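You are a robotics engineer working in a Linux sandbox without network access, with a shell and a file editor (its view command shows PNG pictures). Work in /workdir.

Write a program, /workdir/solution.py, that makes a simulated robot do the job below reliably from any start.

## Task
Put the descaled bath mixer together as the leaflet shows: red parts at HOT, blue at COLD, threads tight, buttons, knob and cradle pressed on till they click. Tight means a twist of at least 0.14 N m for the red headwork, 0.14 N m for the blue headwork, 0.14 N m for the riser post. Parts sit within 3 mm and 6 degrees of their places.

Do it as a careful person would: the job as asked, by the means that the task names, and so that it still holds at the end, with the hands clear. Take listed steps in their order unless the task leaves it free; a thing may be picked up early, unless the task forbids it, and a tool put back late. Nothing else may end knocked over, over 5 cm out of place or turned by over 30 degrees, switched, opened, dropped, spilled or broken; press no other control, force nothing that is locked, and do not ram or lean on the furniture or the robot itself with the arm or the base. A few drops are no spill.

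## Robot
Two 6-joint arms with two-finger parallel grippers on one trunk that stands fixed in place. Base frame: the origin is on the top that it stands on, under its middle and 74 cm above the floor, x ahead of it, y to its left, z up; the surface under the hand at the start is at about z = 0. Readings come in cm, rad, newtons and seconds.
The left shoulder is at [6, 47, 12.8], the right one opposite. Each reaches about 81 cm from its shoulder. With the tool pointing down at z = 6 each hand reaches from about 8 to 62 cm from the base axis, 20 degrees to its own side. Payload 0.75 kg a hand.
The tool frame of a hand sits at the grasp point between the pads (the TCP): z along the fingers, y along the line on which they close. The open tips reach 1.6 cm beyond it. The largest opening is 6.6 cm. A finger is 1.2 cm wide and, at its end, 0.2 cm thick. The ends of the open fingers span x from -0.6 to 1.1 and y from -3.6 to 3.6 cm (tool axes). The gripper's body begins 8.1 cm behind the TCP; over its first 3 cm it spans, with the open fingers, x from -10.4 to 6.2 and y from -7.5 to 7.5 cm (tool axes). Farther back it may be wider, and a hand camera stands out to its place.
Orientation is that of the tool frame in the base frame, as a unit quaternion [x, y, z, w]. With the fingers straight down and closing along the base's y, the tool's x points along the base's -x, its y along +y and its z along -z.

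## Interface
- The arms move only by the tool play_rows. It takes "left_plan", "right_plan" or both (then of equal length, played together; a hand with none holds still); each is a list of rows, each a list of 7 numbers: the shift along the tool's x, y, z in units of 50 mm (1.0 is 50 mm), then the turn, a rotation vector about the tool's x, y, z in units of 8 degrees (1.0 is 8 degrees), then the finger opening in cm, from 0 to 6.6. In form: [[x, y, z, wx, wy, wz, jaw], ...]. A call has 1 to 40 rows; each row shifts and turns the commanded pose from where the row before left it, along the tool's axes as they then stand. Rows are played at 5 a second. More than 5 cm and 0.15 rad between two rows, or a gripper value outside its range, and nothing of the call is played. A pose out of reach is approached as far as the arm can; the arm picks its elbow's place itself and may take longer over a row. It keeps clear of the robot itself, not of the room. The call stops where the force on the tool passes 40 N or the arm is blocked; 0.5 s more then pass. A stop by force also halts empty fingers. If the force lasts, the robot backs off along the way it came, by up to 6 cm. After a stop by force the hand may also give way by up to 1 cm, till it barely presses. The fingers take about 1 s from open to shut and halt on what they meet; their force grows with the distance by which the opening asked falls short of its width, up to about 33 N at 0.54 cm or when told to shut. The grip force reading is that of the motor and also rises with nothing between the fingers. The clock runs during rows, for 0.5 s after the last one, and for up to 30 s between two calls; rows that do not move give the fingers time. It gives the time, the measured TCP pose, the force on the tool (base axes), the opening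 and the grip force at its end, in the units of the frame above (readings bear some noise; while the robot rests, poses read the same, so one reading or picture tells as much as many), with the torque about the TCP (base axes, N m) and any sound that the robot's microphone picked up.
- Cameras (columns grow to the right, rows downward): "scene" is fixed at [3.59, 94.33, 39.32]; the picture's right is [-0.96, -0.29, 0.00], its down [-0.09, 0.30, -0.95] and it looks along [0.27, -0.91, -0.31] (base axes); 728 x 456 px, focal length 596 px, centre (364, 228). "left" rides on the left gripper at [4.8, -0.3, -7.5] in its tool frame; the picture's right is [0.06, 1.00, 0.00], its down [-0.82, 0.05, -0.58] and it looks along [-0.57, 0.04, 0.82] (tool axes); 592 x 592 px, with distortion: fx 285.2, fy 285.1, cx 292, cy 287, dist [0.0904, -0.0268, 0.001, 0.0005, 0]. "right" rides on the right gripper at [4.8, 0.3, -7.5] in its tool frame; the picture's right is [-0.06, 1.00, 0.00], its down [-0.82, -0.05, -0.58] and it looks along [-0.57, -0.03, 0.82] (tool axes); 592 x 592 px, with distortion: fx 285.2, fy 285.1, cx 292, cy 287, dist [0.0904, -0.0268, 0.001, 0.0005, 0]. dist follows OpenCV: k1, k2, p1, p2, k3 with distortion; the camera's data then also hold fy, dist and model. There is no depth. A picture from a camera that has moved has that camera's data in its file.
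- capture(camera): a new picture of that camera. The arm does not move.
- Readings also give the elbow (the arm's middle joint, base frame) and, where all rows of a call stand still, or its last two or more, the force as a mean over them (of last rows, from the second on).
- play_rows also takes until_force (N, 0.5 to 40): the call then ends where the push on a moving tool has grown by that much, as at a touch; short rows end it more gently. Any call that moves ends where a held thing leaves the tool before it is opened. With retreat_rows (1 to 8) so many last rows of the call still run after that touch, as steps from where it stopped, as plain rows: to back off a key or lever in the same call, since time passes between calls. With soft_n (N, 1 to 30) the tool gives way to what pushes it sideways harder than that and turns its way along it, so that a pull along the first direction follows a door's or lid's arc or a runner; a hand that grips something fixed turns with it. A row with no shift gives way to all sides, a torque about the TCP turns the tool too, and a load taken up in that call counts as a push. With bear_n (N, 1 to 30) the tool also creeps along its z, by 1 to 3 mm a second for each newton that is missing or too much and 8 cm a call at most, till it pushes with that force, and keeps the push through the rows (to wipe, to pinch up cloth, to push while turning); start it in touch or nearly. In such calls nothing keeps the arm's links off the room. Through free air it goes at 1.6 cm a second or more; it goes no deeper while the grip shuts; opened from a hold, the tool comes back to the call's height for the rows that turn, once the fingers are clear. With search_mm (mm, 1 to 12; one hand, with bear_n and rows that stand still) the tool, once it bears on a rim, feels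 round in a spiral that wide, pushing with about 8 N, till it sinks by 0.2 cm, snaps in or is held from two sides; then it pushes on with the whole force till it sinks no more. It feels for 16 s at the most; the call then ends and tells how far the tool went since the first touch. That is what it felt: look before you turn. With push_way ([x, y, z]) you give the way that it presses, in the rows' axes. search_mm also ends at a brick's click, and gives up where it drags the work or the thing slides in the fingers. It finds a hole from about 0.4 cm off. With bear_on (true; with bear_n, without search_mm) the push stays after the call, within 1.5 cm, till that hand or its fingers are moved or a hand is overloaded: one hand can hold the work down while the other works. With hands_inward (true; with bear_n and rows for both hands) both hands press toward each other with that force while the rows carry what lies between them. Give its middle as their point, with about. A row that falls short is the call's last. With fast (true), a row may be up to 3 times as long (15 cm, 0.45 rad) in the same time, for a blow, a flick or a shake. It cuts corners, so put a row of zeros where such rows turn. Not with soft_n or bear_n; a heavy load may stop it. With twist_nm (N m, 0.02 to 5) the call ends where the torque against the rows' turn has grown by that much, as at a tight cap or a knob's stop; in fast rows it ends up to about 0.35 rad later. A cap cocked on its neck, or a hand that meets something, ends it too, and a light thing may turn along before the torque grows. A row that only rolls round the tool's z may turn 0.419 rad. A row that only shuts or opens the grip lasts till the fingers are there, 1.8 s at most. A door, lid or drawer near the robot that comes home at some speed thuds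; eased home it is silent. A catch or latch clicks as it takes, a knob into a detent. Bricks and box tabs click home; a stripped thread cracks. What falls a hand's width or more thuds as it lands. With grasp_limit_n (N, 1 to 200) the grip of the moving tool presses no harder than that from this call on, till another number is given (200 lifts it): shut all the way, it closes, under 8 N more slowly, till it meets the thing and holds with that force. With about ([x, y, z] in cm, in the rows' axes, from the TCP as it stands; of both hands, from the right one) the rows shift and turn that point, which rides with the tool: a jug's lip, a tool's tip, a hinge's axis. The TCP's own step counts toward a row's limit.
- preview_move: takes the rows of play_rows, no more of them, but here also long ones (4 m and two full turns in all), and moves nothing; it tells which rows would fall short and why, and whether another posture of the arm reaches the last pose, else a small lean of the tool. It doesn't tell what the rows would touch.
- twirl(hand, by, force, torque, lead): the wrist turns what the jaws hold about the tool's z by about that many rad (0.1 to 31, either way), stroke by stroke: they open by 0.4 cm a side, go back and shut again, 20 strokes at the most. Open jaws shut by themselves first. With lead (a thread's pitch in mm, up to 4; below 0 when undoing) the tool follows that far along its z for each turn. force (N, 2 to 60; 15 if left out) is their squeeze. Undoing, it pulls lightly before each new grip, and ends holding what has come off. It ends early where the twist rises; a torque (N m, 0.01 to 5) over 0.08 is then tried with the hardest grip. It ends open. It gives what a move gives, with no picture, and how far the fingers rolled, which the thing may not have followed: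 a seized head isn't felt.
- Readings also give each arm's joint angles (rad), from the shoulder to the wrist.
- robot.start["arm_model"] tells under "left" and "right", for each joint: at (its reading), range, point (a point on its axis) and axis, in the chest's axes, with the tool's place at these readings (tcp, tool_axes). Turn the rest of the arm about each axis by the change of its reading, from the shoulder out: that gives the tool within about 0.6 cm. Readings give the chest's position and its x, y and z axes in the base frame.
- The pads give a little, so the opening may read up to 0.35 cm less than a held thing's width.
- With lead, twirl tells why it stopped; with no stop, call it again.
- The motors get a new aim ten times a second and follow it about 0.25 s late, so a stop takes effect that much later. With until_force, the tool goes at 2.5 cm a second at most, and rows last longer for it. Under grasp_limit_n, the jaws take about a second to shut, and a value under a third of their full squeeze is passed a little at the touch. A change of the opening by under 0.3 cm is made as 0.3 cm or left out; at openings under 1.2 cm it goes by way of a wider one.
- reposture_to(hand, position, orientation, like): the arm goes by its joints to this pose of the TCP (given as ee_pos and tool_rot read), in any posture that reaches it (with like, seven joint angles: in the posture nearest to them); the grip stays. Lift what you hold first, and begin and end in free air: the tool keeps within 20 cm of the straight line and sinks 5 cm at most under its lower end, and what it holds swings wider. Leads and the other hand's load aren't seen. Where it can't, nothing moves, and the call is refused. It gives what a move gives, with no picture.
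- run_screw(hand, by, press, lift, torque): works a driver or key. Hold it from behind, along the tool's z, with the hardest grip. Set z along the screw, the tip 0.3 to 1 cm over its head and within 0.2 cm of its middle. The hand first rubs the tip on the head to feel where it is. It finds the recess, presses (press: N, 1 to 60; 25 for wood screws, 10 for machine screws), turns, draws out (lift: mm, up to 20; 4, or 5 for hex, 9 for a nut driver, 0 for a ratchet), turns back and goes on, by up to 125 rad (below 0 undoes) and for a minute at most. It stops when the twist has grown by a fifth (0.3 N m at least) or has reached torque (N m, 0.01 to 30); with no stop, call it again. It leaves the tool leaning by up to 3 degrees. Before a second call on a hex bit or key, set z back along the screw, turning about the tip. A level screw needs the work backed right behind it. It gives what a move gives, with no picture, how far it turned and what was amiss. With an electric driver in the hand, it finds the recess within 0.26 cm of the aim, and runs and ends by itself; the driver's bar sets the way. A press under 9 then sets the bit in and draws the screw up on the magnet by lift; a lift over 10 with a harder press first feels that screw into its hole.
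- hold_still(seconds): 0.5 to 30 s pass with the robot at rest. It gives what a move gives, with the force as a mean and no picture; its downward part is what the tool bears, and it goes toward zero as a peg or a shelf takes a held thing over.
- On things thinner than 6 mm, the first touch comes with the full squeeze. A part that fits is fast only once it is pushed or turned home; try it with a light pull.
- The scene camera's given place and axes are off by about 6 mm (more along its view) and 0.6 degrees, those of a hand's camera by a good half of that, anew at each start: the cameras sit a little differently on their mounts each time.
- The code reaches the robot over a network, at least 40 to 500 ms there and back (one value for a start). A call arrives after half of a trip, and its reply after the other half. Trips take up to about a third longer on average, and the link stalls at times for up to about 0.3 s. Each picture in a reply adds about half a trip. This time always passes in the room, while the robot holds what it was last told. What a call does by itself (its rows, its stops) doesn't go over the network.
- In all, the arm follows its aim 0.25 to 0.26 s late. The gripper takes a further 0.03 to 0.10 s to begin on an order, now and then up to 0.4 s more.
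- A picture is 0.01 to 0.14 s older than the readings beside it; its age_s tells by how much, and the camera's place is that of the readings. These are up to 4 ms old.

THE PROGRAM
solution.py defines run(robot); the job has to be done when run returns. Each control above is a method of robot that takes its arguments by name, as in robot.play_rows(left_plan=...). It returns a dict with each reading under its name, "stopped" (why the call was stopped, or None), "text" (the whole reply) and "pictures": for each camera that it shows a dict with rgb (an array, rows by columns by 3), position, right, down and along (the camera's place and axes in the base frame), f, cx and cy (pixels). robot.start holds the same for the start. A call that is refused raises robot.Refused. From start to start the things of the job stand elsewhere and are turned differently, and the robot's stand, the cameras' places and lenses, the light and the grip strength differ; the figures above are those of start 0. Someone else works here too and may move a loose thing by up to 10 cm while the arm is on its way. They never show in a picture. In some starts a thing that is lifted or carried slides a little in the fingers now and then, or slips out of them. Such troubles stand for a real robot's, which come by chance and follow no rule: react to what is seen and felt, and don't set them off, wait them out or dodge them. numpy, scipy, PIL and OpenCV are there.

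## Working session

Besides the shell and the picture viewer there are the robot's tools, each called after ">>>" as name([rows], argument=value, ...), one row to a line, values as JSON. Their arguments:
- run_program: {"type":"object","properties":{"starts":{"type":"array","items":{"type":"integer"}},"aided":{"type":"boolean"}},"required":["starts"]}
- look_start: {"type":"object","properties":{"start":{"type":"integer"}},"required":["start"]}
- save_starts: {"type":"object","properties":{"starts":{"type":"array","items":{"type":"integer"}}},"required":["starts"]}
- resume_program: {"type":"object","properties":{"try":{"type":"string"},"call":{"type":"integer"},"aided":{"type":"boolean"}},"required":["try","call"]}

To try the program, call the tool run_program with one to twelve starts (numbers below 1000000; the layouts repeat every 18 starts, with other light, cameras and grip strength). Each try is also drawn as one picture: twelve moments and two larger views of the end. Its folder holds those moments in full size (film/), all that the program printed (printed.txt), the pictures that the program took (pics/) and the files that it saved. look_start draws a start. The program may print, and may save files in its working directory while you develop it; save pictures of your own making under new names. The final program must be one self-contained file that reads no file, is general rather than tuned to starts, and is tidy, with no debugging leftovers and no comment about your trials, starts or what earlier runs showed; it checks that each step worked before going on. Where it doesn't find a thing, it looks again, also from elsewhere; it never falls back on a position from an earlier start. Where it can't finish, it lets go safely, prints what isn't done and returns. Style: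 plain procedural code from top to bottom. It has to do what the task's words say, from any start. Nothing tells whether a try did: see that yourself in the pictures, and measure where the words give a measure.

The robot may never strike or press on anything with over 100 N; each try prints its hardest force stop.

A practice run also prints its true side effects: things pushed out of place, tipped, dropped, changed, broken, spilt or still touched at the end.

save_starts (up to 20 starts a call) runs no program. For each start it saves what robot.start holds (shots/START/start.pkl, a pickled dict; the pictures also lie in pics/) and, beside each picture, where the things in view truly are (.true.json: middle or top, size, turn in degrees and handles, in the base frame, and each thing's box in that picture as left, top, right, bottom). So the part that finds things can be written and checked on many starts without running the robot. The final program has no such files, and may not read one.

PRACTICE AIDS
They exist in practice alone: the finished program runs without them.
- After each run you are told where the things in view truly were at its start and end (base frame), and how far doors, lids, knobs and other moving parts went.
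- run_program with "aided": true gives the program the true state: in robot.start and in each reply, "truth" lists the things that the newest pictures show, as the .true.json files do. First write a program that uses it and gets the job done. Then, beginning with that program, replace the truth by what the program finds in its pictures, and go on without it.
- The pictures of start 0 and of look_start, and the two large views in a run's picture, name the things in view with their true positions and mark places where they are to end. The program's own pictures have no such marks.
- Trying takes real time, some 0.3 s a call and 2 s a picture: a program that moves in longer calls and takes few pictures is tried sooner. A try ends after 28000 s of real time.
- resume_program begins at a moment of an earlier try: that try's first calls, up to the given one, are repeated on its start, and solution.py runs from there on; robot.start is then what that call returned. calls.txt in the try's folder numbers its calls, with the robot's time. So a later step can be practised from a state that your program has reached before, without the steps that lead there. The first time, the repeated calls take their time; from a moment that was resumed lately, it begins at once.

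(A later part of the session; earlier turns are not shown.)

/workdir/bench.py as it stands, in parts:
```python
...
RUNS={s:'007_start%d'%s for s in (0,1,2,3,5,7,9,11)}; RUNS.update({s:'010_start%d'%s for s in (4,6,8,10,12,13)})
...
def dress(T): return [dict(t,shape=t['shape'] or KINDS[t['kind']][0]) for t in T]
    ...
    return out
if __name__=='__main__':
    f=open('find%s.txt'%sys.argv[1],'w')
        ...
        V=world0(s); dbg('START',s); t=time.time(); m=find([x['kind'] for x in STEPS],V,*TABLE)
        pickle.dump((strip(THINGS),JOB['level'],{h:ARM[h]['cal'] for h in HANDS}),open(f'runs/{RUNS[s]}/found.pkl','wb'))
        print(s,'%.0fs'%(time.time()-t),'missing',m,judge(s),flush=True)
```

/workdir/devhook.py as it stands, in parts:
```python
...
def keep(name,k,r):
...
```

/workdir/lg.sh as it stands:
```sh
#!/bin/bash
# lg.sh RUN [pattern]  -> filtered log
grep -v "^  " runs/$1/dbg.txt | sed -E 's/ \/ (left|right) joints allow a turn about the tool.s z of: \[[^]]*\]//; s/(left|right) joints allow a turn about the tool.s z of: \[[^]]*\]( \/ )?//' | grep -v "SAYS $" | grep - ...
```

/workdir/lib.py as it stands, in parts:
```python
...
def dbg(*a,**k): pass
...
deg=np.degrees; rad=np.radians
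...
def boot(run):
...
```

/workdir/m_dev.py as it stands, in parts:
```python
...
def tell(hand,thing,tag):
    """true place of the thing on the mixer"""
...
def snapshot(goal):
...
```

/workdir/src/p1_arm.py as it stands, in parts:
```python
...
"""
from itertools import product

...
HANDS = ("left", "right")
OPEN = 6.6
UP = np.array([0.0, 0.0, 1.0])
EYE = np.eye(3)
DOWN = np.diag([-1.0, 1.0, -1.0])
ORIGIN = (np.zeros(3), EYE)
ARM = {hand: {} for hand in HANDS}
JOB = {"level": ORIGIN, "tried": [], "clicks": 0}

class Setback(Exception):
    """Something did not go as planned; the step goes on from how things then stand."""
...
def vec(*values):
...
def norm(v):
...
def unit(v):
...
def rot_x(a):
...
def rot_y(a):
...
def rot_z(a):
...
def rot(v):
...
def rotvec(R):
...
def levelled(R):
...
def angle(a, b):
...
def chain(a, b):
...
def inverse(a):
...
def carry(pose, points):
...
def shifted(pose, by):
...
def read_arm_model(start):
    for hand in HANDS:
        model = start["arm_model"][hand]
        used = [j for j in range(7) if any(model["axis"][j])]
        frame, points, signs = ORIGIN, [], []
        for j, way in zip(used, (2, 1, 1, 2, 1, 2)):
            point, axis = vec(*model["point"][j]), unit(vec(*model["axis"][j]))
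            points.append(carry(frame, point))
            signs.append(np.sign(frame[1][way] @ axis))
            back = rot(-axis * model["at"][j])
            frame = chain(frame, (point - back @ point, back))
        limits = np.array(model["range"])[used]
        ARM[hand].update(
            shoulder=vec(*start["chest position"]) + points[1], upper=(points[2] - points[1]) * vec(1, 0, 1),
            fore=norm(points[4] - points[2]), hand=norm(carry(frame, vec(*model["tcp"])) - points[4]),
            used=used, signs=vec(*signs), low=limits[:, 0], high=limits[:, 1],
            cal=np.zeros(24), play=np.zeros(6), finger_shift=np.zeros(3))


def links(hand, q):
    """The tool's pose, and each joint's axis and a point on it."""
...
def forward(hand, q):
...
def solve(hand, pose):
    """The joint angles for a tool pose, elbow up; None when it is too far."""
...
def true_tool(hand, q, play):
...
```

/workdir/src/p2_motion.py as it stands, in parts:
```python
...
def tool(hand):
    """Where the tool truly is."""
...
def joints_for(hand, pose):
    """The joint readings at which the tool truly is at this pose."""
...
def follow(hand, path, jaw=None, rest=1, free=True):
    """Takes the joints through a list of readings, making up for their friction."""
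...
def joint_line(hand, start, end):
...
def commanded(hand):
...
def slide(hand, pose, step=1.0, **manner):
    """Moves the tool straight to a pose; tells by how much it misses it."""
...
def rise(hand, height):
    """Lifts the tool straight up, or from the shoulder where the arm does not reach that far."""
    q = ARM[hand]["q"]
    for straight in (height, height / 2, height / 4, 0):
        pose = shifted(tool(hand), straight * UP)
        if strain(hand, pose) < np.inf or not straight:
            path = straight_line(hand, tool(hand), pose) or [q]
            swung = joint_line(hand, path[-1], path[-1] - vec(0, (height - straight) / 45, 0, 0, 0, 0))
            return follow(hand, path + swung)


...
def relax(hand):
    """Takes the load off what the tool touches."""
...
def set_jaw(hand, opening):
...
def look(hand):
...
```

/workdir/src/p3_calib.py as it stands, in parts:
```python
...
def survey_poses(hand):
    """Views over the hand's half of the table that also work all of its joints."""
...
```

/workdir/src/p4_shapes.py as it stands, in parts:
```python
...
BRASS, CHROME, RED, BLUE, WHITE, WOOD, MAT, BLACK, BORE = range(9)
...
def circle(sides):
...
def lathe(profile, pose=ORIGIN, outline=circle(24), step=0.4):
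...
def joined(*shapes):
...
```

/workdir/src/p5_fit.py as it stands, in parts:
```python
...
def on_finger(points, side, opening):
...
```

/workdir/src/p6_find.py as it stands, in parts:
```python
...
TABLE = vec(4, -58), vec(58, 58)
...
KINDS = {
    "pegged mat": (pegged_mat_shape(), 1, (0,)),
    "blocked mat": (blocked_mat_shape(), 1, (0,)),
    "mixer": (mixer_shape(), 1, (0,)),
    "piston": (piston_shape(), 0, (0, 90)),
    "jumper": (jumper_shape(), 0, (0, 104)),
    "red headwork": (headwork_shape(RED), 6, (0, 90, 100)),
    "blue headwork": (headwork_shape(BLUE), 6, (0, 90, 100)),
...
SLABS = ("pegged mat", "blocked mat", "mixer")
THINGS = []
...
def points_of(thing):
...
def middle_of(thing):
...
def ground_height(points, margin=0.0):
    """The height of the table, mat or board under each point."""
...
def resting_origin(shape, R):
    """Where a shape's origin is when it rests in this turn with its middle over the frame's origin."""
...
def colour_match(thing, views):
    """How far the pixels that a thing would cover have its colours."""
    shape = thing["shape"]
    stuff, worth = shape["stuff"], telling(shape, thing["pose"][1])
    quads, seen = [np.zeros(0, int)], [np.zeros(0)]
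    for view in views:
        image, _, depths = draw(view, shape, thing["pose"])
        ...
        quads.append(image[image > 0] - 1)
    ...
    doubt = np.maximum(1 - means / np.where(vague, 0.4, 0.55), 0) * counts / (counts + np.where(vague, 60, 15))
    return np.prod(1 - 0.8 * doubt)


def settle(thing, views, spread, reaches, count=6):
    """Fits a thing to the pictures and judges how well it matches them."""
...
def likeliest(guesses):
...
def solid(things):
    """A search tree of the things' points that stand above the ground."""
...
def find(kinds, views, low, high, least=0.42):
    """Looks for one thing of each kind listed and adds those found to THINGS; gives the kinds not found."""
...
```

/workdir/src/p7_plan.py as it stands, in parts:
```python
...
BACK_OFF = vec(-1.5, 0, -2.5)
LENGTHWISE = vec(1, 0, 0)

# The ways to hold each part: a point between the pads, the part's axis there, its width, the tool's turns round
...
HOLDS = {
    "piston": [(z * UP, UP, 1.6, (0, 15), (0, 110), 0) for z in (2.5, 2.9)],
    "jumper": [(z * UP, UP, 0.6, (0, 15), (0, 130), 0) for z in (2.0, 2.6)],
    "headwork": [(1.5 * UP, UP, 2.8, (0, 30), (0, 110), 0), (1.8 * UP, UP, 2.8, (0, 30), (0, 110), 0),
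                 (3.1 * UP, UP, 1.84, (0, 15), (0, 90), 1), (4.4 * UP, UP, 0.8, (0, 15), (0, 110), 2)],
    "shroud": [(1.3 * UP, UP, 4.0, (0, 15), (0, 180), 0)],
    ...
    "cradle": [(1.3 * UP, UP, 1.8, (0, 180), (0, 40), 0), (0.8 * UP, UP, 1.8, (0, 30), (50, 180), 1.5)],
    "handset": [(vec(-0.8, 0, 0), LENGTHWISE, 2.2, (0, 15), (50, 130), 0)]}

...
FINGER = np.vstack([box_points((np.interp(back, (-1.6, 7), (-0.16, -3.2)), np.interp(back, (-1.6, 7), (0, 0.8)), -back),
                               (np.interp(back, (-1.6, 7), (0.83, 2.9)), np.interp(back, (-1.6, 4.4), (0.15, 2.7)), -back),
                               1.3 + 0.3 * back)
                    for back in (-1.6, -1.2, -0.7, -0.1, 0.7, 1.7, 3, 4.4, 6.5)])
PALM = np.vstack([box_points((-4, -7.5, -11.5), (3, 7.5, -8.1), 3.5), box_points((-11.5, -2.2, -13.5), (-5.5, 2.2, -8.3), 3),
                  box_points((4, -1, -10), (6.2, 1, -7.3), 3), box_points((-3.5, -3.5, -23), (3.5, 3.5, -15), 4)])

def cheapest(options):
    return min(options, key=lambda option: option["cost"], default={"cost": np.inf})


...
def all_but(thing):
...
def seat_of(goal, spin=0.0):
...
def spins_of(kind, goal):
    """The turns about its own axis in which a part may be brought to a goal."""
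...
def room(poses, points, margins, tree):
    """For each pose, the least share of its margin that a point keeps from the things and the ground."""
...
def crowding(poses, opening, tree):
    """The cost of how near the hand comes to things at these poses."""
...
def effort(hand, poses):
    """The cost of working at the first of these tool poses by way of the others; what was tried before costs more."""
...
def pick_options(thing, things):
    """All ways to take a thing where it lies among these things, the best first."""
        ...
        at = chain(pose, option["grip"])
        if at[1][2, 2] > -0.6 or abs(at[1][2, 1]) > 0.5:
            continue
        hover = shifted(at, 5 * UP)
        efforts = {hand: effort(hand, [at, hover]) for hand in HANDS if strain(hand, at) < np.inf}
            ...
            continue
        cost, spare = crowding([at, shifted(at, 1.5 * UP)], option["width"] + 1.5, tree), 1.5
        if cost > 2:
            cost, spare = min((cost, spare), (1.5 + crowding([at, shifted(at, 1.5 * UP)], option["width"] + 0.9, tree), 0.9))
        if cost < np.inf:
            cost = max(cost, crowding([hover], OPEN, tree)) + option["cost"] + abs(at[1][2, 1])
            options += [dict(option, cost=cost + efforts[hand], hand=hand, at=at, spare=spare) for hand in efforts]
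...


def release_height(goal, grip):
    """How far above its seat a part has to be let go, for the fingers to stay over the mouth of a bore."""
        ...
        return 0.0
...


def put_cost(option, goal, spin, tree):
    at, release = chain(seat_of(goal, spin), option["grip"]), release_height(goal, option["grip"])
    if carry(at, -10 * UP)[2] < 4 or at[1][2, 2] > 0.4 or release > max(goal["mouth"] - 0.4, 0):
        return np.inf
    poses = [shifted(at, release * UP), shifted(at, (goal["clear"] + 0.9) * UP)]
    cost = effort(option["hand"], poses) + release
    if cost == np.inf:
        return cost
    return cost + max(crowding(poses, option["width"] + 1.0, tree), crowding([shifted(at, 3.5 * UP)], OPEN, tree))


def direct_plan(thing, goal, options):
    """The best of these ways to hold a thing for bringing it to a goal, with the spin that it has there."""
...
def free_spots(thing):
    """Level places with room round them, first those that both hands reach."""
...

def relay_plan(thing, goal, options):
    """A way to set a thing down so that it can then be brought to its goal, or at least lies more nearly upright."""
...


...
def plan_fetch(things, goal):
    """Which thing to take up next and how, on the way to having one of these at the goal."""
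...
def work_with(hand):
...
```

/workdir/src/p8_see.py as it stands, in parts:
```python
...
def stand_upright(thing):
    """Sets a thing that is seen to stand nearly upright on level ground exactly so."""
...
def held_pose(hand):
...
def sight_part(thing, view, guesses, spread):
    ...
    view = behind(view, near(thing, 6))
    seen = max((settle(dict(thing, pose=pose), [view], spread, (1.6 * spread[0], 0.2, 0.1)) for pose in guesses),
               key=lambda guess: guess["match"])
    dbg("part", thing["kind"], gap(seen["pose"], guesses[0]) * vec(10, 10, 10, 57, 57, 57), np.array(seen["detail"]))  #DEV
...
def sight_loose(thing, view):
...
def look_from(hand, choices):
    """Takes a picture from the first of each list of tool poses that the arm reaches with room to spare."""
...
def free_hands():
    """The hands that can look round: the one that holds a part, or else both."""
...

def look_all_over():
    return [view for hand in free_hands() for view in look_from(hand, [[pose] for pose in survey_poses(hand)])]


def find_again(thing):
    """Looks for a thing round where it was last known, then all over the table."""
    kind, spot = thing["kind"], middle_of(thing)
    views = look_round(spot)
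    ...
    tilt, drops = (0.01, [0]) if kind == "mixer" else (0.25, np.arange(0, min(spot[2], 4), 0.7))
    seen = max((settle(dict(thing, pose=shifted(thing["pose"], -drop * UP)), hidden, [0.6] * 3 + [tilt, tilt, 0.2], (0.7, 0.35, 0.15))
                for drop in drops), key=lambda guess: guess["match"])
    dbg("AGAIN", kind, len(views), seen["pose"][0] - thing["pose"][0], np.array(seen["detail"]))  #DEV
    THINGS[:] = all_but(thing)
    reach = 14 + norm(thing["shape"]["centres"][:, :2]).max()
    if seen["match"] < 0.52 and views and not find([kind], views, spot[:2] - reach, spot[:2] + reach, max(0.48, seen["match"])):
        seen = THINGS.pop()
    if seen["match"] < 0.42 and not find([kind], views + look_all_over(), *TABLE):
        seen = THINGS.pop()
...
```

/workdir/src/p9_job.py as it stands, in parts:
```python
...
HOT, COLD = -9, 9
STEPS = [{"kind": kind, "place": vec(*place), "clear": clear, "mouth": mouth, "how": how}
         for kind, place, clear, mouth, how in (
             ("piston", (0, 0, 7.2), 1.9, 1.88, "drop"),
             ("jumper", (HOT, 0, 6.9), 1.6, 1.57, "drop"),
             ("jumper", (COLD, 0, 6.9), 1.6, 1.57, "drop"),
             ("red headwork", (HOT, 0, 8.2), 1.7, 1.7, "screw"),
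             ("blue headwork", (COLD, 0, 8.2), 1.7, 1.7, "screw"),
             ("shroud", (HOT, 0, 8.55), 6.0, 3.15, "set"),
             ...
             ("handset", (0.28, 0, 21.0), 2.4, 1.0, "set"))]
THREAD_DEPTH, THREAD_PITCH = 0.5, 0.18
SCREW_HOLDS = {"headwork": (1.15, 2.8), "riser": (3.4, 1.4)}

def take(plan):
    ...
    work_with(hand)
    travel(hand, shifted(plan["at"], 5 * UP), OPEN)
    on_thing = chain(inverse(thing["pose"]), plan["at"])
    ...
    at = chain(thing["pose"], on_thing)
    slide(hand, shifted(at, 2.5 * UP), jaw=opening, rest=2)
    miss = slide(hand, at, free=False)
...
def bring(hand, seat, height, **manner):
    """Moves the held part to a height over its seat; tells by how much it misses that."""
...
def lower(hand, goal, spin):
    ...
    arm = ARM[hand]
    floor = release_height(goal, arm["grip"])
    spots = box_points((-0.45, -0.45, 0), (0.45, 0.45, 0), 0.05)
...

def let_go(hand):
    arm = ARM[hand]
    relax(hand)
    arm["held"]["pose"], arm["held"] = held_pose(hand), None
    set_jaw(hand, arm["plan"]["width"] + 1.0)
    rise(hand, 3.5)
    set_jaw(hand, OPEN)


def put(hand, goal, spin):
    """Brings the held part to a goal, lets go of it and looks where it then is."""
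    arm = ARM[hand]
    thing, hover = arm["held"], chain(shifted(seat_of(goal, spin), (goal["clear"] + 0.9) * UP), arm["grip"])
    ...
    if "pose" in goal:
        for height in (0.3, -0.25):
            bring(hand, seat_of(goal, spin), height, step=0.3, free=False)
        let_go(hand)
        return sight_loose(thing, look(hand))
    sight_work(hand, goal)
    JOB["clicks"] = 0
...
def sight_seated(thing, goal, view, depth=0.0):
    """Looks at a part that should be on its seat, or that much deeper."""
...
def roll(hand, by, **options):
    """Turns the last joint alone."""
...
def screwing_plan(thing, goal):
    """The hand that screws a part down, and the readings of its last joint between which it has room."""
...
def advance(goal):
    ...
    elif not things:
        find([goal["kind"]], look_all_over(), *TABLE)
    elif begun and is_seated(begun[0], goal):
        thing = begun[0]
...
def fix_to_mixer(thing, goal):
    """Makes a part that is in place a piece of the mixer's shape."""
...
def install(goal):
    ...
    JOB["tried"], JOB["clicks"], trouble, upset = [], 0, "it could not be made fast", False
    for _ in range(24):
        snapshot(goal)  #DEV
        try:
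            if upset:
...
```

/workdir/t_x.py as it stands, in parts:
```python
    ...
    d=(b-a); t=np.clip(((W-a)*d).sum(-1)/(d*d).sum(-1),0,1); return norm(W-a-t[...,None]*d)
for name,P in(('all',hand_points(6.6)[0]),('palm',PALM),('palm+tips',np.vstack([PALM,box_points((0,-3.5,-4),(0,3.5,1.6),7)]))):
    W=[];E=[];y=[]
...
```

```bash
cd /workdir; cat > ed.py <<'E'
def sub(f,*pairs):
    import glob
    p=glob.glob('/workdir/src/%s*.py'%f)[0]; s=open(p).read()
    for a,b in zip(pairs[::2],pairs[1::2]):
        assert s.count(a)==1,(s.count(a),a); s=s.replace(a,b)
    open(p,'w').write(s)
def fun(f,name,new):
    """replace a whole top-level function"""
    import glob,re
    p=glob.glob('/workdir/src/%s*.py'%f)[0]; s=open(p).read()
    a=s.index('def %s('%name); m=re.search(r'\n\n\n',s[a:]); b=a+m.start()+1 if m else len(s)
    s=s[:a]+new.lstrip('\n')+s[b:] if new else s[:a]+s[b+2:]
    open(p,'w').write(s)
E
python3 - <<'E'
from ed import *
sub('p6','''    return np.prod(1 - 0.8 * doubt)''','''    return np.prod(1 - np.where(np.arange(BORE + 1) == BLACK, 0.3, 0.8) * doubt)''')
sub('p7','''    "jumper": [(z * UP, UP, 0.6, (0, 15), (0, 130), 0) for z in (2.0, 2.6)],''',
'''    "jumper": [(z * UP, UP, 0.6, (0, 15), (0, 130), 0) for z in (2.0, 2.6)] + [(0.3 * UP, UP, 1.8, (0, 15), (40, 130), 0.5)],''',
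'''LENGTHWISE, 2.2, (0, 15), (50, 130), 0)]}''','''LENGTHWISE, 2.2, (0, 10), (50, 130), 0)]}''',
'''

def cheapest(''','''
# The robot's mast, and the foot and upper link of an arm, are rods this thick.
BODY_RADII = vec(4.2, 2.5, 11.5, 4.7)


def cheapest(''')
fun('p7','hand_points','''
@lru_cache
def hand_points(opening):
    """Points on the hand, and the distance that each should keep."""
    points = np.vstack([on_finger(FINGER, -1, opening), on_finger(FINGER, 1, opening), PALM])
    return points, np.interp(-points[:, 2], (-1.6, 0, 8), (0.5, 0.6, 2.0))


def backed_off(pose, distance):
    """A tool pose moved as nearly upward as it can be without a finger coming nearer to what lies between them."""
    return shifted(pose, distance * unit(UP - pose[1][:, 1] * pose[1][2, 1]))
''')
sub('p1','from itertools import product','from functools import lru_cache\nfrom itertools import product')
fun('p7','strain','''
def body_room(hand, q):
    """How far the hand keeps from the rest of the robot."""
    shoulder = ARM[hand]["shoulder"]
    starts = np.array([0 * UP, 6 * UP, shoulder * vec(1, 1, 0), shoulder])
    ways = np.array([6 * UP, vec(-15, 0, 39), 2.8 * UP, 30 * (rot_z(q[0]) @ rot_y(q[1]))[:, 2]])
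    offsets = carry(forward(hand, q), hand_points(5.0)[0])[:, None] - starts
    shares = np.clip((offsets * ways).sum(-1) / (ways ** 2).sum(-1), 0, 1)
    return (norm(offsets - shares[..., None] * ways) - BODY_RADII).min()


def strain(hand, pose):
    """How awkward a tool pose is for the arm; infinite where it cannot be held."""
    arm, q = ARM[hand], joints_for(hand, pose)
    if q is None:
        return np.inf
    bend = q[2] - np.arctan2(arm["upper"][0], arm["upper"][2])
    spare = np.r_[q - arm["low"], arm["high"] - q, q[4] - 0.25, bend - 0.25].min()
    apart = body_room(hand, q) if spare > 0.06 else 0
    if apart < 0.7:
        return np.inf
    return 0.02 / spare + 3 * max(0, 0.7 - bend) + 2 * max(0, 0.7 - q[4]) + 0.03 * abs(q[[3, 5]]).sum() + max(0, 3 - apart)
''')
sub('p7','''abs(at[1][2, 1]) > 0.5:
            continue
        hover = shifted(at, 5 * UP)''','''abs(at[1][2, 1]) > 0.72:
            continue
        close, hover = [at, backed_off(at, 1.5)], backed_off(at, 5)''',
'''crowding([at, shifted(at, 1.5 * UP)], option["width"] + 1.5, tree)''','''crowding(close, option["width"] + 1.5, tree)''',
'''crowding([at, shifted(at, 1.5 * UP)], option["width"] + 0.9, tree)''','''crowding(close, option["width"] + 0.9, tree)''',
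'''+ option["cost"] + abs(at[1][2, 1])''','''+ option["cost"] + 1.5 * abs(at[1][2, 1])''')
fun('p7','release_height','''
def release_height(goal, spin, grip, width):
    """How far above its seat a part has to be let go, for the fingers to stay over the ground or the mouth of a bore."""
    if goal["how"] not in ("drop", "lay"):
        return 0.0
    points = hand_points(width)[0]
    tips = carry(grip, points[points[:, 2] > -1]) @ seat_of(goal, spin)[1][2]
    return max(goal["mouth"] + 0.4 - tips.min(), 0)
''')
fun('p7','put_cost','''
def put_cost(option, goal, spin, tree):
    at = chain(seat_of(goal, spin), option["grip"])
    if carry(at, -10 * UP)[2] < 4 or at[1][2, 2] > 0.4 or abs(at[1][2, 1]) > 0.8:
        return np.inf
    release = release_height(goal, spin, option["grip"], option["width"])
    poses = [shifted(at, release * UP), shifted(at, (goal["clear"] + 0.9) * UP)]
    cost = effort(option["hand"], poses) + release if release < max(goal["mouth"] - 0.4, 0.5) else np.inf
    if cost == np.inf:
        return cost
    return cost + max(crowding(poses, option["width"] + 1.0, tree), crowding([backed_off(at, 3.5)], OPEN, tree))
''')
fun('p7','relay_plan','''
def tipping_tilt(shape):
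    """The tilt, in degrees, up to which a shape that is let go falls back onto its foot."""
    foot = shape["centres"][shape["centres"][:, 2] < 0.1]
    return np.degrees(np.arctan2(np.ptp(foot[:, 1]) / 2, abs(np.average(shape["centres"][:, 2], weights=shape["areas"]))))


def relay_plan(thing, goal, options):
    """A way to set a thing down so that it can then be brought to its goal, or at least lies more nearly upright."""
    (shape, repeats, rests), best = KINDS[thing["kind"]], {"cost": np.inf}
    ways = [(0, 0)] + [(tilt, 0) for tilt in (15, 30) if repeats == 0 and tilt < 0.7 * tipping_tilt(shape)]
    ways += [(tilt, tilt) for tilt in rests if 70 < tilt < 110][:1] + [(tilt, None) for tilt in (25, 50, 75)]
    for (tilt, rest), spot in product(ways, free_spots(thing)[:6]):
        if best["cost"] < (np.inf if rest is None else 7 + rest / 10):
            break
        for yaw in np.arange(0, 6.2 / (1 if tilt else repeats or 8), np.pi / 4):
            laid, lying = [(spot + resting_origin(shape, R), R) for R in (rot_z(yaw) @ rot_x(np.radians(a or 0)) for a in (tilt, rest))]
            first = direct_plan(thing, {"pose": laid, "how": "lay", "clear": 0.3, "mouth": spot[2] - laid[0][2] - 0.1}, options)
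            if first["cost"] < best["cost"] - 1:
                there, then = dict(thing, pose=lying), 0 if goal is None else 20
                if goal and rest is not None:
                    then = min(then, direct_plan(thing, goal, pick_options(there, all_but(thing) + [there]))["cost"])
                best = cheapest([best, dict(first, cost=first["cost"] + then + 1)])
    return best
''')
fun('p7','travel','''
def lifted(hand, q, steps):
    """Joint readings with the hand raised by some steps: from the shoulder, or up and outward where it is near that."""
    pose = forward(hand, q)
    out = (pose[0] - ARM[hand]["shoulder"]) * vec(1, 1, 0)
    moved_out = solve(hand, shifted(pose, steps * 2.5 * (UP + unit(out)))) if norm(out) < 28 else None
    return q - vec(0, 0.08 * steps, 0, 0, 0, 0) if moved_out is None or abs(moved_out - q).max() > 1.2 else moved_out


def travel(hand, pose, jaw=None):
    """Takes the tool to a pose, lifting the arm as far as the way needs."""
    arm, start, goal = ARM[hand], ARM[hand]["q"], joints_for(hand, pose)
    if goal is None:
        raise Setback("a pose is out of reach")
    points, margins = hand_points(arm["opening"] if jaw is None else jaw)
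    if arm["held"]:
        load = carry(inverse(arm["grip"]), arm["held"]["shape"]["centres"][::12])
        points, margins = np.vstack([points, load]), np.r_[margins, np.full(len(load), 0.6)]
    tree, ends, best = solid(all_but(arm["held"])), (tool(hand)[0], pose[0]), {"cost": np.inf}
    for up, down in sorted(product(range(7), range(7)), key=sum):
        corners = [start, lifted(hand, start, up), lifted(hand, goal, down), goal]
        legs = [joint_line(hand, a, b) for a, b in zip(corners, corners[1:])]
        path = np.array([start] + sum(legs, []))
        path = np.vstack([path[1:-1], (path[1:] + path[:-1]) / 2])
        poses = [true_tool(hand, q, arm["play"]) for q in path]
        away = np.array([min(norm(on[0] - end) for end in ends) for on in poses])
        share = room(poses, points, margins + np.minimum(0.3 * away, 1.5)[:, None], tree)[away > 1]
        share = min(share.min(initial=1), min(body_room(hand, q) / min(1 + far, 3) for q, far in zip(path, away)))
        best = cheapest([best, {"cost": 0.03 * (up + down) + 4 * (1 - share), "legs": legs}])
        if best["cost"] <= 0.03 * (up + down + 1):
            break
    dbg("travel", hand, best["cost"], level=1 if best["cost"] > 1.5 else 2)  #DEV
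    follow(hand, sum([leg + leg[-1:] for leg in best["legs"] if abs(leg[-1] - start).max() > 1e-6], []) or [goal], jaw)
''')
E
cat > t_plan.py <<'E'
"""offline planner test: t_plan.py SEED N...   (SEED 0 = as found; else loose parts scattered)"""
from bench import *
import lib
def world(s,seed=0):
    boot(RUNS[s]); T,JOB['level'],cal=pickle.load(open(f'runs/{RUNS[s]}/found.pkl','rb')); THINGS[:]=dress(T); JOB['tried']=[]
    foot = joined(lathe([(10, 0, BLACK), (10, 7, BLACK), (6, 8, BLACK), (6, 17, BLACK), (0, 17)], ORIGIN, circle(48), 1))
    THINGS.extend({"kind": "arm", "shape": foot, "pose": (ARM[hand]["shoulder"] * vec(1, 1, 0), EYE)} for hand in HANDS)
    for h in HANDS: ARM[h].update(cal=cal[h],q=solve(h,(vec(22,46*np.sign(ARM[h]['shoulder'][1]),24),DOWN)),held=None,opening=6.6)
    for t in THINGS: stand_upright(t)
    if seed:
        rng=np.random.default_rng(seed*100+s)
        for t in THINGS:
            if t['kind'].split()[-1] in HOLDS and t['kind'] not in('handset',) and rng.random()<0.5:
                tr=solid(all_but(t)); old=t['pose']
                for _ in range(30):
                    tl=[x for x in KINDS[t['kind']][2] if 80<x<110]; tilt=tl[0] if tl and (rng.random()<0.3 or old[1][2,2]<0.5) else 0
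                    R=rot_z(rng.uniform(0,6.28))@rot_x(rad(tilt)); p=middle_of(dict(t,pose=old))*vec(1,1,0)+np.r_[rng.uniform(-7,7,2),0]; p[2]=ground_height(p)
                    t['pose']=(p+resting_origin(t['shape'],R),R); P=points_of(t)
                    if tr.query(P)[0].min()>1.2 and (P[:,2]-ground_height(P)).min()>-0.05: break
                    t['pose']=old
def plan_all(show=3):
    out=[]
    for step in STEPS:
        for it in range(4):
            t1=time.time(); p=plan_fetch([t for t in THINGS if t['kind']==step['kind']],step)
            txt='%s %.1f'%(step['kind'].replace('headwork','hw').replace('button','bt'),p['cost'])
            if p['cost']<np.inf: txt+=' t%d %s%d/%d'%(deg(angle(p['thing']['pose'][1][:,2],UP)),p['hand'][0],p['key'][2],p['key'][0])+('n' if p['spare']<1 else '')
            if time.time()-t1>15: txt+=' (%.0fs)'%(time.time()-t1)
            if p['cost']==np.inf: thing=[t for t in THINGS if t['kind']==step['kind']][0]; out.append(txt+' at %s t%d'%(middle_of(thing).round(),deg(angle(thing['pose'][1][:,2],UP)))); break
            thing=p['thing']
            if 'place' in p['goal']:
                if p['cost']>show or it: out.append(txt)
                break
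            thing['pose']=seat_of(p['goal'],p['spin']); tl=deg(angle(thing['pose'][1][:,2],UP)); out.append(txt+' RELAY %s t%d'%(thing['kind'] if thing['kind']!=step['kind'] else '',round(tl)))
            if 1<tl<79:
                R=levelled(thing['pose'][1]) if tl<tipping_tilt(thing['shape']) else rot(unit(np.cross(UP,thing['pose'][1][:,2]))*rad(KINDS[thing['kind']][2][1]-tl))@thing['pose'][1]
                c=middle_of(thing)*vec(1,1,0); thing['pose']=(c+ground_height(c)*UP+resting_origin(thing['shape'],R),R)
        thing['pose']=seat_of(step)
        if step['how']=='screw':
            q=screwing_plan(thing,step)
            if q['cost']>2: out.append('scr %.1f %.1f'%(q['cost'],q.get('stroke',0)))
        fix_to_mixer(thing,step)
    return ' | '.join(out)
if __name__=='__main__':
  for s in map(int,sys.argv[2:]):
    world(s,int(sys.argv[1])); t0=time.time(); o=plan_all(); print(s,'%.0fs'%(time.time()-t0),o,flush=True)
E
python3 -c "
from lib import *
print({k:round(tipping_tilt(v[0])) for k,v in KINDS.items()})"
(python3 t_plan.py 0 4 6 12 8 10 13 0 > a.txt 2>&1 &) ; timeout 560 python3 t_plan.py 0 1 2 3 5 7 9 11; sleep 20; cat a.txt
```

```text
{'pegged mat': 88, 'blocked mat': 87, 'mixer': 66, 'piston': 25, 'jumper': 41, 'red headwork': 19, 'blue headwork': 19, 'shroud': 53, 'handle': 36, 'knob': 39, 'red button': 53, 'blue button': 53, 'riser': 25, 'cradle': 21, 'handset': 70}
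1 43s jumper 5.7 t104 l-70/0 | handle 2.0 t0 r0/0 RELAY  t0 | handle 0.5 t0 l0/0 | cradle 3.7 t0 r-20/0
2 57s jumper 7.7 t104 l-90/0 (26s) | red hw 3.1 t89 l-90/1
3 30s handle 3.4 t0 r20/0 | cradle 3.5 t0 r-20/0
5 37s handle 1.9 t0 r0/0 RELAY  t0 | handle 0.5 t0 l0/0 | riser 3.0 t88 r80/0 | cradle 3.4 t0 r-20/0
7 38s handle 2.1 t0 r0/0 RELAY  t0 | handle 0.6 t0 l0/0 | cradle 3.6 t0 r-20/0
9 35s handle 1.9 t0 r0/0 RELAY  t0 | handle 0.5 t0 l0/0 | cradle 3.4 t0 r-20/0
11 39s handle 3.1 t0 r20/0
4 36s handle 1.9 t0 r0/0 RELAY  t0 | handle 0.5 t0 l0/0 | cradle 1.7 t0 r0/0 RELAY  t0 | cradle 0.6 t0 l-10/0
6 96s jumper 15.3 t102 l-110/0 (29s) RELAY  t104 | jumper 8.7 t104 r-90/0 (35s) | blue hw 4.0 t89 l-70/2
12 44s red hw 3.1 t89 l100/0 RELAY  t90 | red hw 1.6 t90 r-90/1 | blue hw 4.6 t100 l-80/2
8 39s cradle 1.2 t0 r0/0 RELAY  t0 | cradle 0.1 t0 l0/0
10 35s jumper inf at [ 9. 33.  1.] t105 | blue hw 3.6 t89 l-90/2 | handle 1.9 t0 r0/0 RELAY  t0 | handle 0.5 t0 l0/0 | cradle 1.5 t0 r0/0 RELAY  t0 | cradle 0.4 t0 l-10/0
```

```bash
cd /workdir; sed -i 's/tilt < 0.7 \* tipping_tilt/tilt < 0.75 * tipping_tilt/' src/p7_plan.py; cat > t_x.py <<'E'
from t_plan import *
for s in (1,2,6,10):
    world(s); t=[t for t in THINGS if t['kind']=='jumper' and t['pose'][1][2,2]<0.5][0]; P=points_of(t); print(s,t['pose'][0],t['pose'][1][:,2],(P[:,2]-ground_height(P)).min(),[ground_height(t['pose'][0],m) for m in(0,.5,1,1.5,2,3)])
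    O=pick_options(t,THINGS); print(len(O),['%d/%.2f/%d %.1f'%(*o['key'],o['cost']) for o in O[:12]])
    p=relay_plan(t,STEPS[1],O); print(p['cost'],p.get('key'),p['cost']<99 and deg(angle(p['goal']['pose'][1][:,2],UP)))
E
python3 t_x.py
```

```text
1 [13.53 27.66  1.14] [-0.95 -0.18 -0.26] 0.13720271611780532 [np.float64(0.0), np.float64(0.0), np.float64(0.0), np.float64(0.0), np.float64(0.0), np.float64(0.8)]
69 ['2/0.00/110 0.6', '2/0.00/100 0.7', '2/0.00/-110 0.7', '2/0.00/120 0.8', '2/0.00/-100 0.9', '2/0.00/-120 0.9', '2/0.00/90 1.0', '2/0.00/-90 1.1', '2/0.00/-80 1.2', '2/0.00/-70 1.3', '0/0.35/110 1.3', '0/0.35/-100 1.4']
5.8906692964286 (0, 0.35, -70) 14.999999999999998
2 [11.67 22.97  1.04] [-0.92 -0.29 -0.26] 0.0419359281702707 [np.float64(0.0), np.float64(0.0), np.float64(0.0), np.float64(0.0), np.float64(0.0), np.float64(0.8)]
65 ['2/0.00/-100 0.8', '2/0.00/110 0.9', '2/0.00/100 1.0', '2/0.00/-110 1.1', '2/0.00/-90 1.5', '2/0.35/-100 1.7', '2/0.35/110 1.7', '2/0.35/100 1.7', '2/0.35/-110 1.7', '2/0.35/-90 1.8', '2/0.35/120 1.8', '2/0.35/90 1.9']
5.65595147613768 (2, 0.35, 60) 29.999999999999996
6 [22.48 37.92  0.96] [-0.    0.98 -0.22] -0.0025116903529129875 [np.float64(0.0), np.float64(0.0), np.float64(0.0), np.float64(0.0), np.float64(0.8), np.float64(0.8)]
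28 ['2/0.35/120 1.9', '2/0.35/-120 2.0', '2/0.35/-130 2.1', '2/0.35/110 2.4', '2/0.00/120 2.5', '2/0.35/130 2.6', '2/0.00/110 2.8', '2/0.35/-110 3.0', '2/0.00/130 3.0', '2/0.35/100 3.4', '2/0.00/100 3.5', '2/0.00/-110 3.6']
13.997403062685404 (2, 0.35, -80) 29.999999999999996
10 [10.62 33.52  1.22] [-0.92 -0.28 -0.26] 0.20733380357870979 [np.float64(0.0), np.float64(0.0), np.float64(0.0), np.float64(0.0), np.float64(0.8), np.float64(0.8)]
0 []
inf None False
```

```bash
cd /workdir; cat > t_x.py <<'E'
from t_map import *
from scipy.optimize import minimize
S=vec(6,47,12.8); P=hand_points(6.6)[0]
def seg(W,a,b):
    d=(b-a); t=np.clip(((W-a)*d).sum(-1)/(d*d).sum(-1),0,1); return norm(W-a-t[...,None]*d)
def prep(X):
    W=[];E=[]
    for hand,q,bad in X:
        pose,axes,pts=links(hand,q); m=vec(1,1 if hand=='left' else -1,1)
        W.append(carry(pose,P)*m); E.append((pts[1]+rot_z(q[0])@rot_y(q[1])@vec(0,0,30))*m)
    W=np.float32(W);E=np.array(E); return norm(W[...,:2]-S[:2]),W[...,2],seg(W,S[None,None],E[:,None]).min(1)
X=[x for x in X if norm((forward(x[0],x[1])[0]-ARM[x[0]]['shoulder'])[:2])<26]; y=np.array([x[2] for x in X]); print(len(X),y.sum())
low=np.array([forward(x[0],x[1])[0][2]<7 and forward(x[0],x[1])[1][2,2]<-0.75 for x in X])
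def marg(p,D): r,z,u=D; return np.c_[np.maximum(r-p[0],z-p[1]).min(1),np.maximum(r-p[2],z-p[3]).min(1),u-p[4]]
D=prep(X)
def loss(p):
    m=marg(p,D).min(1); return np.mean(np.logaddexp(0,np.where(y,m,-m)/0.4)*np.where(y,3,1)*(1+3*low))
o=minimize(loss,[11,8,6.5,13,5],method='Nelder-Mead'); m=marg(o.x,D).min(1); print(o.x,o.fun)
for sel in(low|True,low): print([(t,int((sel&y&(m>t)).sum()),int((sel&~y&(m<t)).sum())) for t in(-1,0,.5,1,1.5)],(sel&y).sum())
for roll in(0,5,10,15):
  for flip in(0,np.pi):
    R=rot_z(0.295)@rot_x(rad(roll))@rot_z(flip)@DOWN; q=solve('left',(vec(10.35,33.45,0.85)-R@vec(.25,0,1.15),R)); print(roll,R[:,2],marg(o.x,prep([('left',q,0)])))
E
python3 t_x.py; ./lg.sh 009_start2 "jumper" 150 | head
```

```text
4928 840
[11.22  8.58  6.31 11.31  4.85] 0.3679715154551837
[(-1, 343, 49), (0, 53, 240), (0.5, 13, 486), (1, 3, 768), (1.5, 0, 1049)] 840
[(-1, 96, 8), (0, 8, 66), (0.5, 1, 137), (1, 0, 220), (1.5, 0, 295)] 265
0 [ 0.  0. -1.] [[-2.39  0.49  1.99]]
0 [ 0.  0. -1.] [[-2.4   0.44  1.94]]
5 [-0.03  0.08 -1.  ] [[-2.01  1.32  3.06]]
5 [-0.03  0.08 -1.  ] [[-2.01  1.28  3.02]]
10 [-0.05  0.17 -0.98] [[-1.59  2.2   3.8 ]]
10 [-0.05  0.17 -0.98] [[-1.59  2.16  3.76]]
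15 [-0.08  0.25 -0.97] [[-1.13  3.12  4.65]]
15 [-0.08  0.25 -0.97] [[-1.14  3.09  4.61]]
[64 170s] PLAN ('jumper', (-9, 0, 5.0)) direct left 2.42 lean 29 [16.41 25.46  2.3 ]
[66 178s] loose jumper [ 0.15 -0.19  0.12] [0.74 1.   1.  ]
[81 207s] TRUE down jumper [-9.06 -0.04  6.9 ] tilt 1 yaw -55 mixer [27.8, -1.1, 4.6] 117
[86 214s] TRUE free jumper [-9.02  0.05  6.9 ] tilt 0 yaw -55 mixer [27.8, -1.1, 4.6] 117
[86 214s] PLAN ('jumper', (9, 0, 5.0)) direct left 6.4 lean -70 [10.28 22.75  0.99]
[89 232s] loose jumper [ 0.06 -0.16 -0.06] [0.68 1.   1.  ]
[104 260s] TRUE down jumper [ 8.87 -0.09  7.6 ] tilt 2 yaw -164 mixer [27.8, -1.1, 4.6] 117
[109 268s] TRUE free jumper [ 8.87 -0.09  6.9 ] tilt 0 yaw -163 mixer [27.8, -1.1, 4.6] 117
```

```bash
cd /workdir; python3 - <<'E'
from ed import *
sub('p7','''for z in (2.0, 2.6)] + [(0.3 * UP, UP, 1.8, (0, 15), (40, 130), 0.5)],''','''for z in (2.0, 2.6)]
    + [(0.3 * UP, UP, 1.8, (0, 15), (40, 130), 0.5), (vec(-0.1, 0, 1.4), EYE[1], 3.1, (166, 180), (70, 110), 3)],''',
'LENGTHWISE = vec(1, 0, 0)\n','','LENGTHWISE,','EYE[0],',
'''# The robot's mast, and the foot and upper link of an arm, are rods this thick.
BODY_RADII = vec(4.2, 2.5, 11.5, 4.7)
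''','','apart < 0.7','apart < 0.6','max(0, 3 - apart)','max(0, 2.5 - apart)')
fun('p7','body_room','''
def body_room(hand, q):
    """How far the hand keeps from the robot's mast and from the upper link and the foot of its own arm."""
    shoulder, points = ARM[hand]["shoulder"], carry(forward(hand, q), hand_points(5.0)[0])
    rods = np.array([6 * UP, vec(-15, 0, 39), 30 * (rot_z(q[0]) @ rot_y(q[1]))[:, 2]])
    offsets = points[:, None] - np.array([0 * UP, 6 * UP, shoulder])
    shares = np.clip((offsets * rods).sum(-1) / (rods ** 2).sum(-1), 0, 1)
    from_foot = np.maximum(norm((points - shoulder)[:, :2]) - 11.2, points[:, 2] - 8.6)
    return min((norm(offsets - shares[..., None] * rods) - vec(4.2, 2.5, 5)).min(), from_foot.min())
''')
sub('p2','''        pose = shifted(tool(hand), straight * UP)
''','''        pose = shifted(tool(hand), straight * UP) if ARM[hand]["held"] else backed_off(tool(hand), straight)
''')
fun('p8','stand_upright','''
def set_on_ground(thing):
    """Lets a thing that is seen at the ground touch it; tells whether it stands upright there, and makes that exact."""
    position, R = thing["pose"]
    floor = ground_height(position) * (thing["kind"] not in SLABS)
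    if angle(R[:, 2], UP) < 0.1 and abs(position[2] - floor) < 0.25:
        thing["pose"] = np.r_[position[:2], floor], levelled(R)
        return True
    corners = carry(thing["pose"], thing["shape"]["quads"][:, 0])
    least, most = [(corners[:, 2] - ground_height(corners, margin)).min() for margin in (0.3, -0.3)]
    if thing["kind"] not in SLABS and least < 0.35 and most > -0.5:
        thing["pose"] = shifted(thing["pose"], -np.clip(0, least, most) * UP)
    return False
''')
s=open('src/p8_see.py').read().replace('stand_upright','set_on_ground'); open('src/p8_see.py','w').write(s)
sub('p8','''    seen = max((settle(dict(thing, pose=pose), [view], spread, (1.6 * spread[0], 0.2, 0.1)) for pose in guesses),
               key=lambda guess: guess["match"])''','''    seen = likeliest(settle(dict(thing, pose=pose), [view], spread, (1.6 * spread[0], 0.2, 0.1)) for pose in guesses)''',
'''    seen = max((settle(dict(thing, pose=shifted(thing["pose"], -drop * UP)), hidden, [0.6] * 3 + [tilt, tilt, 0.2], (0.7, 0.35, 0.15))
                for drop in drops), key=lambda guess: guess["match"])''','''    manner = hidden, [0.6] * 3 + [tilt, tilt, 0.2], (0.7, 0.35, 0.15)
    seen = likeliest(settle(dict(thing, pose=shifted(thing["pose"], -drop * UP)), *manner) for drop in drops)''',
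'''    reach = 14 + norm(thing["shape"]["centres"][:, :2]).max()
    if seen["match"] < 0.52 and views and not find([kind], views, spot[:2] - reach, spot[:2] + reach, max(0.48, seen["match"])):
        seen = THINGS.pop()
''','''    reach = (14 if seen["match"] < 0.52 else 3) + norm(points_of(thing) - spot).max()
    if views and not find([kind], views, spot[:2] - reach, spot[:2] + reach, 0.48):
        seen = likeliest([seen, THINGS.pop()])
''',
'''lathe([(10, 0, BLACK), (10, 7, BLACK), (6, 8, BLACK), (6, 17, BLACK), (0, 17)], ORIGIN, circle(48), 1))''',
'''lathe([(10.5, 0, BLACK), (9, 7, BLACK), (5, 8, BLACK), (5, 17, BLACK), (0, 17)], ORIGIN, circle(48), 1))''')
sub('p9','(HOT, 0, 8.2), 1.7, 1.7','(HOT, 0, 8.27), 1.65, 1.63','(COLD, 0, 8.2), 1.7, 1.7','(COLD, 0, 8.27), 1.65, 1.63',
'THREAD_DEPTH, THREAD_PITCH = 0.5, 0.18','THREAD_DEPTH, THREAD_PITCH = 0.53, 0.18',
'''travel(hand, shifted(plan["at"], 5 * UP), OPEN)''','''travel(hand, backed_off(plan["at"], 5), OPEN)''',
'''slide(hand, shifted(at, 2.5 * UP), jaw=opening, rest=2)''','''slide(hand, backed_off(at, 2.5), jaw=opening, rest=2)''',
'''release_height(goal, arm["grip"])''','''release_height(goal, spin, arm["grip"], arm["plan"]["width"])''',
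'''        for height in (0.3, -0.25):
            bring(hand, seat_of(goal, spin), height, step=0.3, free=False)
        let_go(hand)
        return sight_loose(thing, look(hand))
''','''        floor = release_height(goal, spin, arm["grip"], arm["plan"]["width"])
        for height in (0.3, -0.1 if floor else -0.25):
            bring(hand, seat_of(goal, spin), floor + height, step=0.3, free=False)
        thing["lost"] = True
        return let_go(hand)
''')
fun('p9','let_go','''
def let_go(hand):
    """Opens the fingers as far as there is room, and lifts them off the part."""
    arm = ARM[hand]
    tree, width = solid(all_but(arm["held"])), arm["plan"]["width"]
    relax(hand)
    arm["held"]["pose"], arm["held"] = held_pose(hand), None
    set_jaw(hand, next((opening for opening in (OPEN, width + 2) if crowding([tool(hand)], opening, tree) < 0.5), width + 1))
    rise(hand, 3.5)
    if arm["jaw"] < OPEN:
        set_jaw(hand, OPEN)
''')
E
sed -i 's/stand_upright/set_on_ground/; s/\[(10, 0, BLACK), (10, 7, BLACK), (6, 8, BLACK), (6, 17, BLACK)/[(10.5, 0, BLACK), (9, 7, BLACK), (5, 8, BLACK), (5, 17, BLACK)/' t_plan.py
cat > t_x.py <<'E'
from t_plan import *
del STEPS[3:]
for s in (1,2,6,10,3,13): world(s); t0=time.time(); o=plan_all(1.5); print(s,'%.0fs'%(time.time()-t0),o,flush=True)
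E
python3 t_x.py
```

```text
1 71s jumper 5.3 t104 l60/2 (57s) RELAY  t30 | jumper 0.8 t0 r10/1
2 48s jumper 5.7 t104 l60/2 (34s) RELAY  t30 | jumper 0.8 t0 l10/1
6 43s jumper 10.4 t102 l-80/2n (27s) RELAY  t30 | jumper 0.9 t0 l10/1
10 139s jumper 14.2 t105 l-70/3 (18s) RELAY  t104 | jumper 5.3 t104 r-80/2 (107s) RELAY  t30 | jumper 0.9 t0 r10/1
3 10s jumper 1.9 t26 l20/1
13 14s 
```

```bash
cd /workdir; python3 - <<'E'
from ed import *
sub('p7','def put_cost(option, goal, spin, tree):','def put_cost(option, goal, spin, tree, limit=np.inf):',
'''    if cost == np.inf:
        return cost
    return cost + max(crowding(poses''','''    if cost >= limit:
        return np.inf
    return cost + max(crowding(poses''',
'''"mouth": spot[2] - laid[0][2] - 0.1}, options)''','''"mouth": spot[2] - laid[0][2] - 0.1}, options,
                                best["cost"] - 1)''')
fun('p7','direct_plan','''
def direct_plan(thing, goal, options, limit=np.inf):
    """The best of these ways to hold a thing for bringing it to a goal, with the spin that it has there."""
    tree, spins, known, best = solid(all_but(thing)), spins_of(thing["kind"], goal), set(), {"cost": np.inf}
    for option in options:
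        if option["cost"] < limit and (len(spins) <= 6 or (option["hand"], option["key"]) not in known):
            known.add((option["hand"], option["key"]))
            for spin in spins:
                cost = option["cost"] + put_cost(option, goal, spin, tree, limit - option["cost"])
                if cost < limit:
                    best, limit = dict(option, cost=cost, goal=goal, spin=spin), cost
    return best
''')
fun('p9','screw','''
def twist(hand):
    """The torque, in N m, with which the wrist turns a thread in."""
    return -ARM[hand]["torque"] @ forward(hand, ARM[hand]["q"])[1][:, 2]


def tighten(hand, end):
    """Turns on in small steps till the twist is ample; gives the most twist that lasted for two of them."""
    twists = [0, 0]
    while len(twists) < 28 and ARM[hand]["q"][5] < end and min(twists[-2:]) < AMPLE_TWIST:
        roll(hand, 0.035 if twists[-1] < AMPLE_TWIST - 0.08 else 0.015)
        twists.append(twist(hand))
        dbg("twist", ARM[hand]["q"][5], ARM[hand]["opening"], "%.3f" % twists[-1], ARM[hand]["lag"][5])  #DEV
    return max(map(min, twists, twists[1:]))


def screw(thing, goal):
    """Screws a part down, stroke by stroke; tells whether it got tight."""
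    plan = screwing_plan(thing, goal)
    if plan["cost"] == np.inf:
        raise Setback("the thread is out of reach")
    hand, opening, stroke = plan["hand"], plan["width"] + 1.3, plan["stroke"]
    arm, on_seat = ARM[hand], plan["at"][0] - seat_of(goal)[0]
    dbg("SCREW", hand, plan["cost"], stroke)  #DEV
    work_with(hand)
    travel(hand, true_tool(hand, lifted(hand, joints_for(hand, plan["at"]), 1), arm["play"]), OPEN)
    sight_seated(thing, goal, look(hand))
    at = seat_of(goal)[0] + on_seat, plan["at"][1]
    above = joints_for(hand, at)
    if above is None:
        raise Setback("the thread is out of reach")
    follow(hand, joint_line(hand, arm["q"], lifted(hand, above, 0.2)), opening, rest=2)
    slide(hand, at)
    start, twists = arm["q"][5], [0]
    for turned in np.arange(0, 40, stroke):
        slide(hand, shifted(at, -min(turned / 2 / np.pi * THREAD_PITCH, THREAD_DEPTH) * UP))
        set_jaw(hand, 0)
        dbg("stroke", 10 * (tool(hand)[0] - at[0]), arm["opening"], twist(hand), arm["force"])  #DEV
        if arm["opening"] < plan["width"] - 0.6:
            break
        slide(hand, shifted(tool(hand), -0.1 * UP), free=False)
        ran = roll(hand, start + stroke - arm["q"][5], twist_nm=0.12)
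        dbg("rolled", arm["q"][5] - start, 10 * (tool(hand)[0] - at[0]), arm["opening"], twist(hand), arm["lag"][5], arm["force"])  #DEV
        if not ran or twist(hand) > 0.14:
            twists.append(tighten(hand, start + stroke + 0.1))
        EXP(hand, thing, goal, at, twists)  #DEV
        set_jaw(hand, opening)
        tell(hand, thing, "stroke")  #DEV
        if twists[-1] >= AMPLE_TWIST or sum(vec(*twists) > ENOUGH_TWIST) >= 3:
            break
        roll(hand, start - arm["q"][5])
    set_jaw(hand, opening)
    rise(hand, 3.5)
    set_jaw(hand, OPEN)
    sight_seated(thing, goal, look(hand), THREAD_DEPTH)
    return max(twists) > ENOUGH_TWIST and (thing["pose"][0] - seat_of(goal)[0])[2] < 0.25 - THREAD_DEPTH
''')
sub('p9','SCREW_HOLDS = ','AMPLE_TWIST, ENOUGH_TWIST = 0.25, 0.185\nSCREW_HOLDS = ',
'''        find([goal["kind"]], look_all_over(), *TABLE)
''','''        find([goal["kind"]], look_all_over() + look_all_over(), *TABLE)
''',
'''    for _ in range(24):
        snapshot(goal)  #DEV
''','''    searches = JOB["searches"]
    for _ in range(24):
        snapshot(goal)  #DEV
        if JOB["searches"] > searches + 5:
            return "a thing was not found"
''')
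sub('p1','"clicks": 0}','"clicks": 0, "searches": 0}')
fun('p8','look_all_over','''
def look_all_over():
    """Pictures of the whole table, from other places each time."""
    JOB["searches"] += 1
    shift = rot_z(2.4 * JOB["searches"]) @ vec(4, 0, -2)
    return [view for hand in free_hands() for view in look_from(hand, [[shifted(pose, shift)] for pose in survey_poses(hand)])]
''')
E
echo "def EXP(*a): pass" >> m_dev.py
cat m_dev.py > m_exp.py; cat >> m_exp.py <<'E'
S=int(os.getcwd().split('start')[-1])
STEPS[:]=[STEPS[12],STEPS[3]] if S%2 else [STEPS[12]]
def ramp(hand,tag,n,top,step=0.03):
    out=[]; q0=ARM[hand]['q'][5]; o=ARM[hand]['opening']
    for k in range(n):
        roll(hand,step); out.append(round(100*twist(hand)))
        if abs(out[-1])>100*top or abs(ARM[hand]['q'][5])>3: break
    dbg('EXP',tag,'open',o,ARM[hand]['opening'],'turned',ARM[hand]['q'][5]-q0,out)
def EXP(hand,thing,goal,at,twists):
    arm=ARM[hand]
    if twists[-1]<0.15: return
    if goal['kind']=='riser':
        dbg('EXP post',twists[-1]); ramp(hand,'post undo',8,1,-0.015); ramp(hand,'post redo',12,.3)
        set_jaw(hand,5.0); roll(hand,-1.5-arm['q'][5]); R=tool(hand)[1]; base=seat_of(goal)[0]-0.5*UP
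        for tip in (1.8,1.3,1.0,0.7,0.4):
            m=slide(hand,(base+(tip+1.6)*UP,R),step=0.3,free=False); dbg('EXP tip',tip,10*m,arm['force'])
            if m[2]>0.25: break
        relax(hand); set_jaw(hand,0); dbg('EXP z',tool(hand)[0]-base-1.6*UP,arm['force']); look(hand)
        ramp(hand,'nut',30,0.8); dbg('EXP z',tool(hand)[0]-base-1.6*UP,arm['force']); set_jaw(hand,5); slide(hand,(base+5.5*UP,tool(hand)[1]))
    else:
        ramp(hand,'hex undo',14,1,-0.02); ramp(hand,'hex',50,1.0)
    twists.append(1)
_clear=clear_hands
def clear_hands():
    _clear(); hand='left'; travel(hand,(vec(14,24,12),rot_z(0.3)@DOWN))
    for jaw in (6.6,2.7,0):
        set_jaw(hand,jaw); out=[]
        for yaw in (0.295,0.295-1.57):
            pose=forward(hand,commanded(hand)); rows=[]; rs=np.arange(22,8,-0.5)
            for r in rs:
                new=(vec(6,47,2)+r*rot_z(0.295)@vec(0,-1,0),rot_z(yaw)@DOWN); step=chain(inverse(pose),new); pose=new
                rows.append([*map(float,np.r_[step[0]/5,np.degrees(rotvec(step[1]))/8]),jaw])
            t=JOB['robot'].r.preview_move(left_plan=rows)['text']; out.append(rs[int(t.split('(row ')[1].split(':')[0])-1] if '(row ' in t else t)
        dbg('EXP jaw',jaw,out)
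E
python3 build.py m_exp.py
```

```text
built 2224 lines
```

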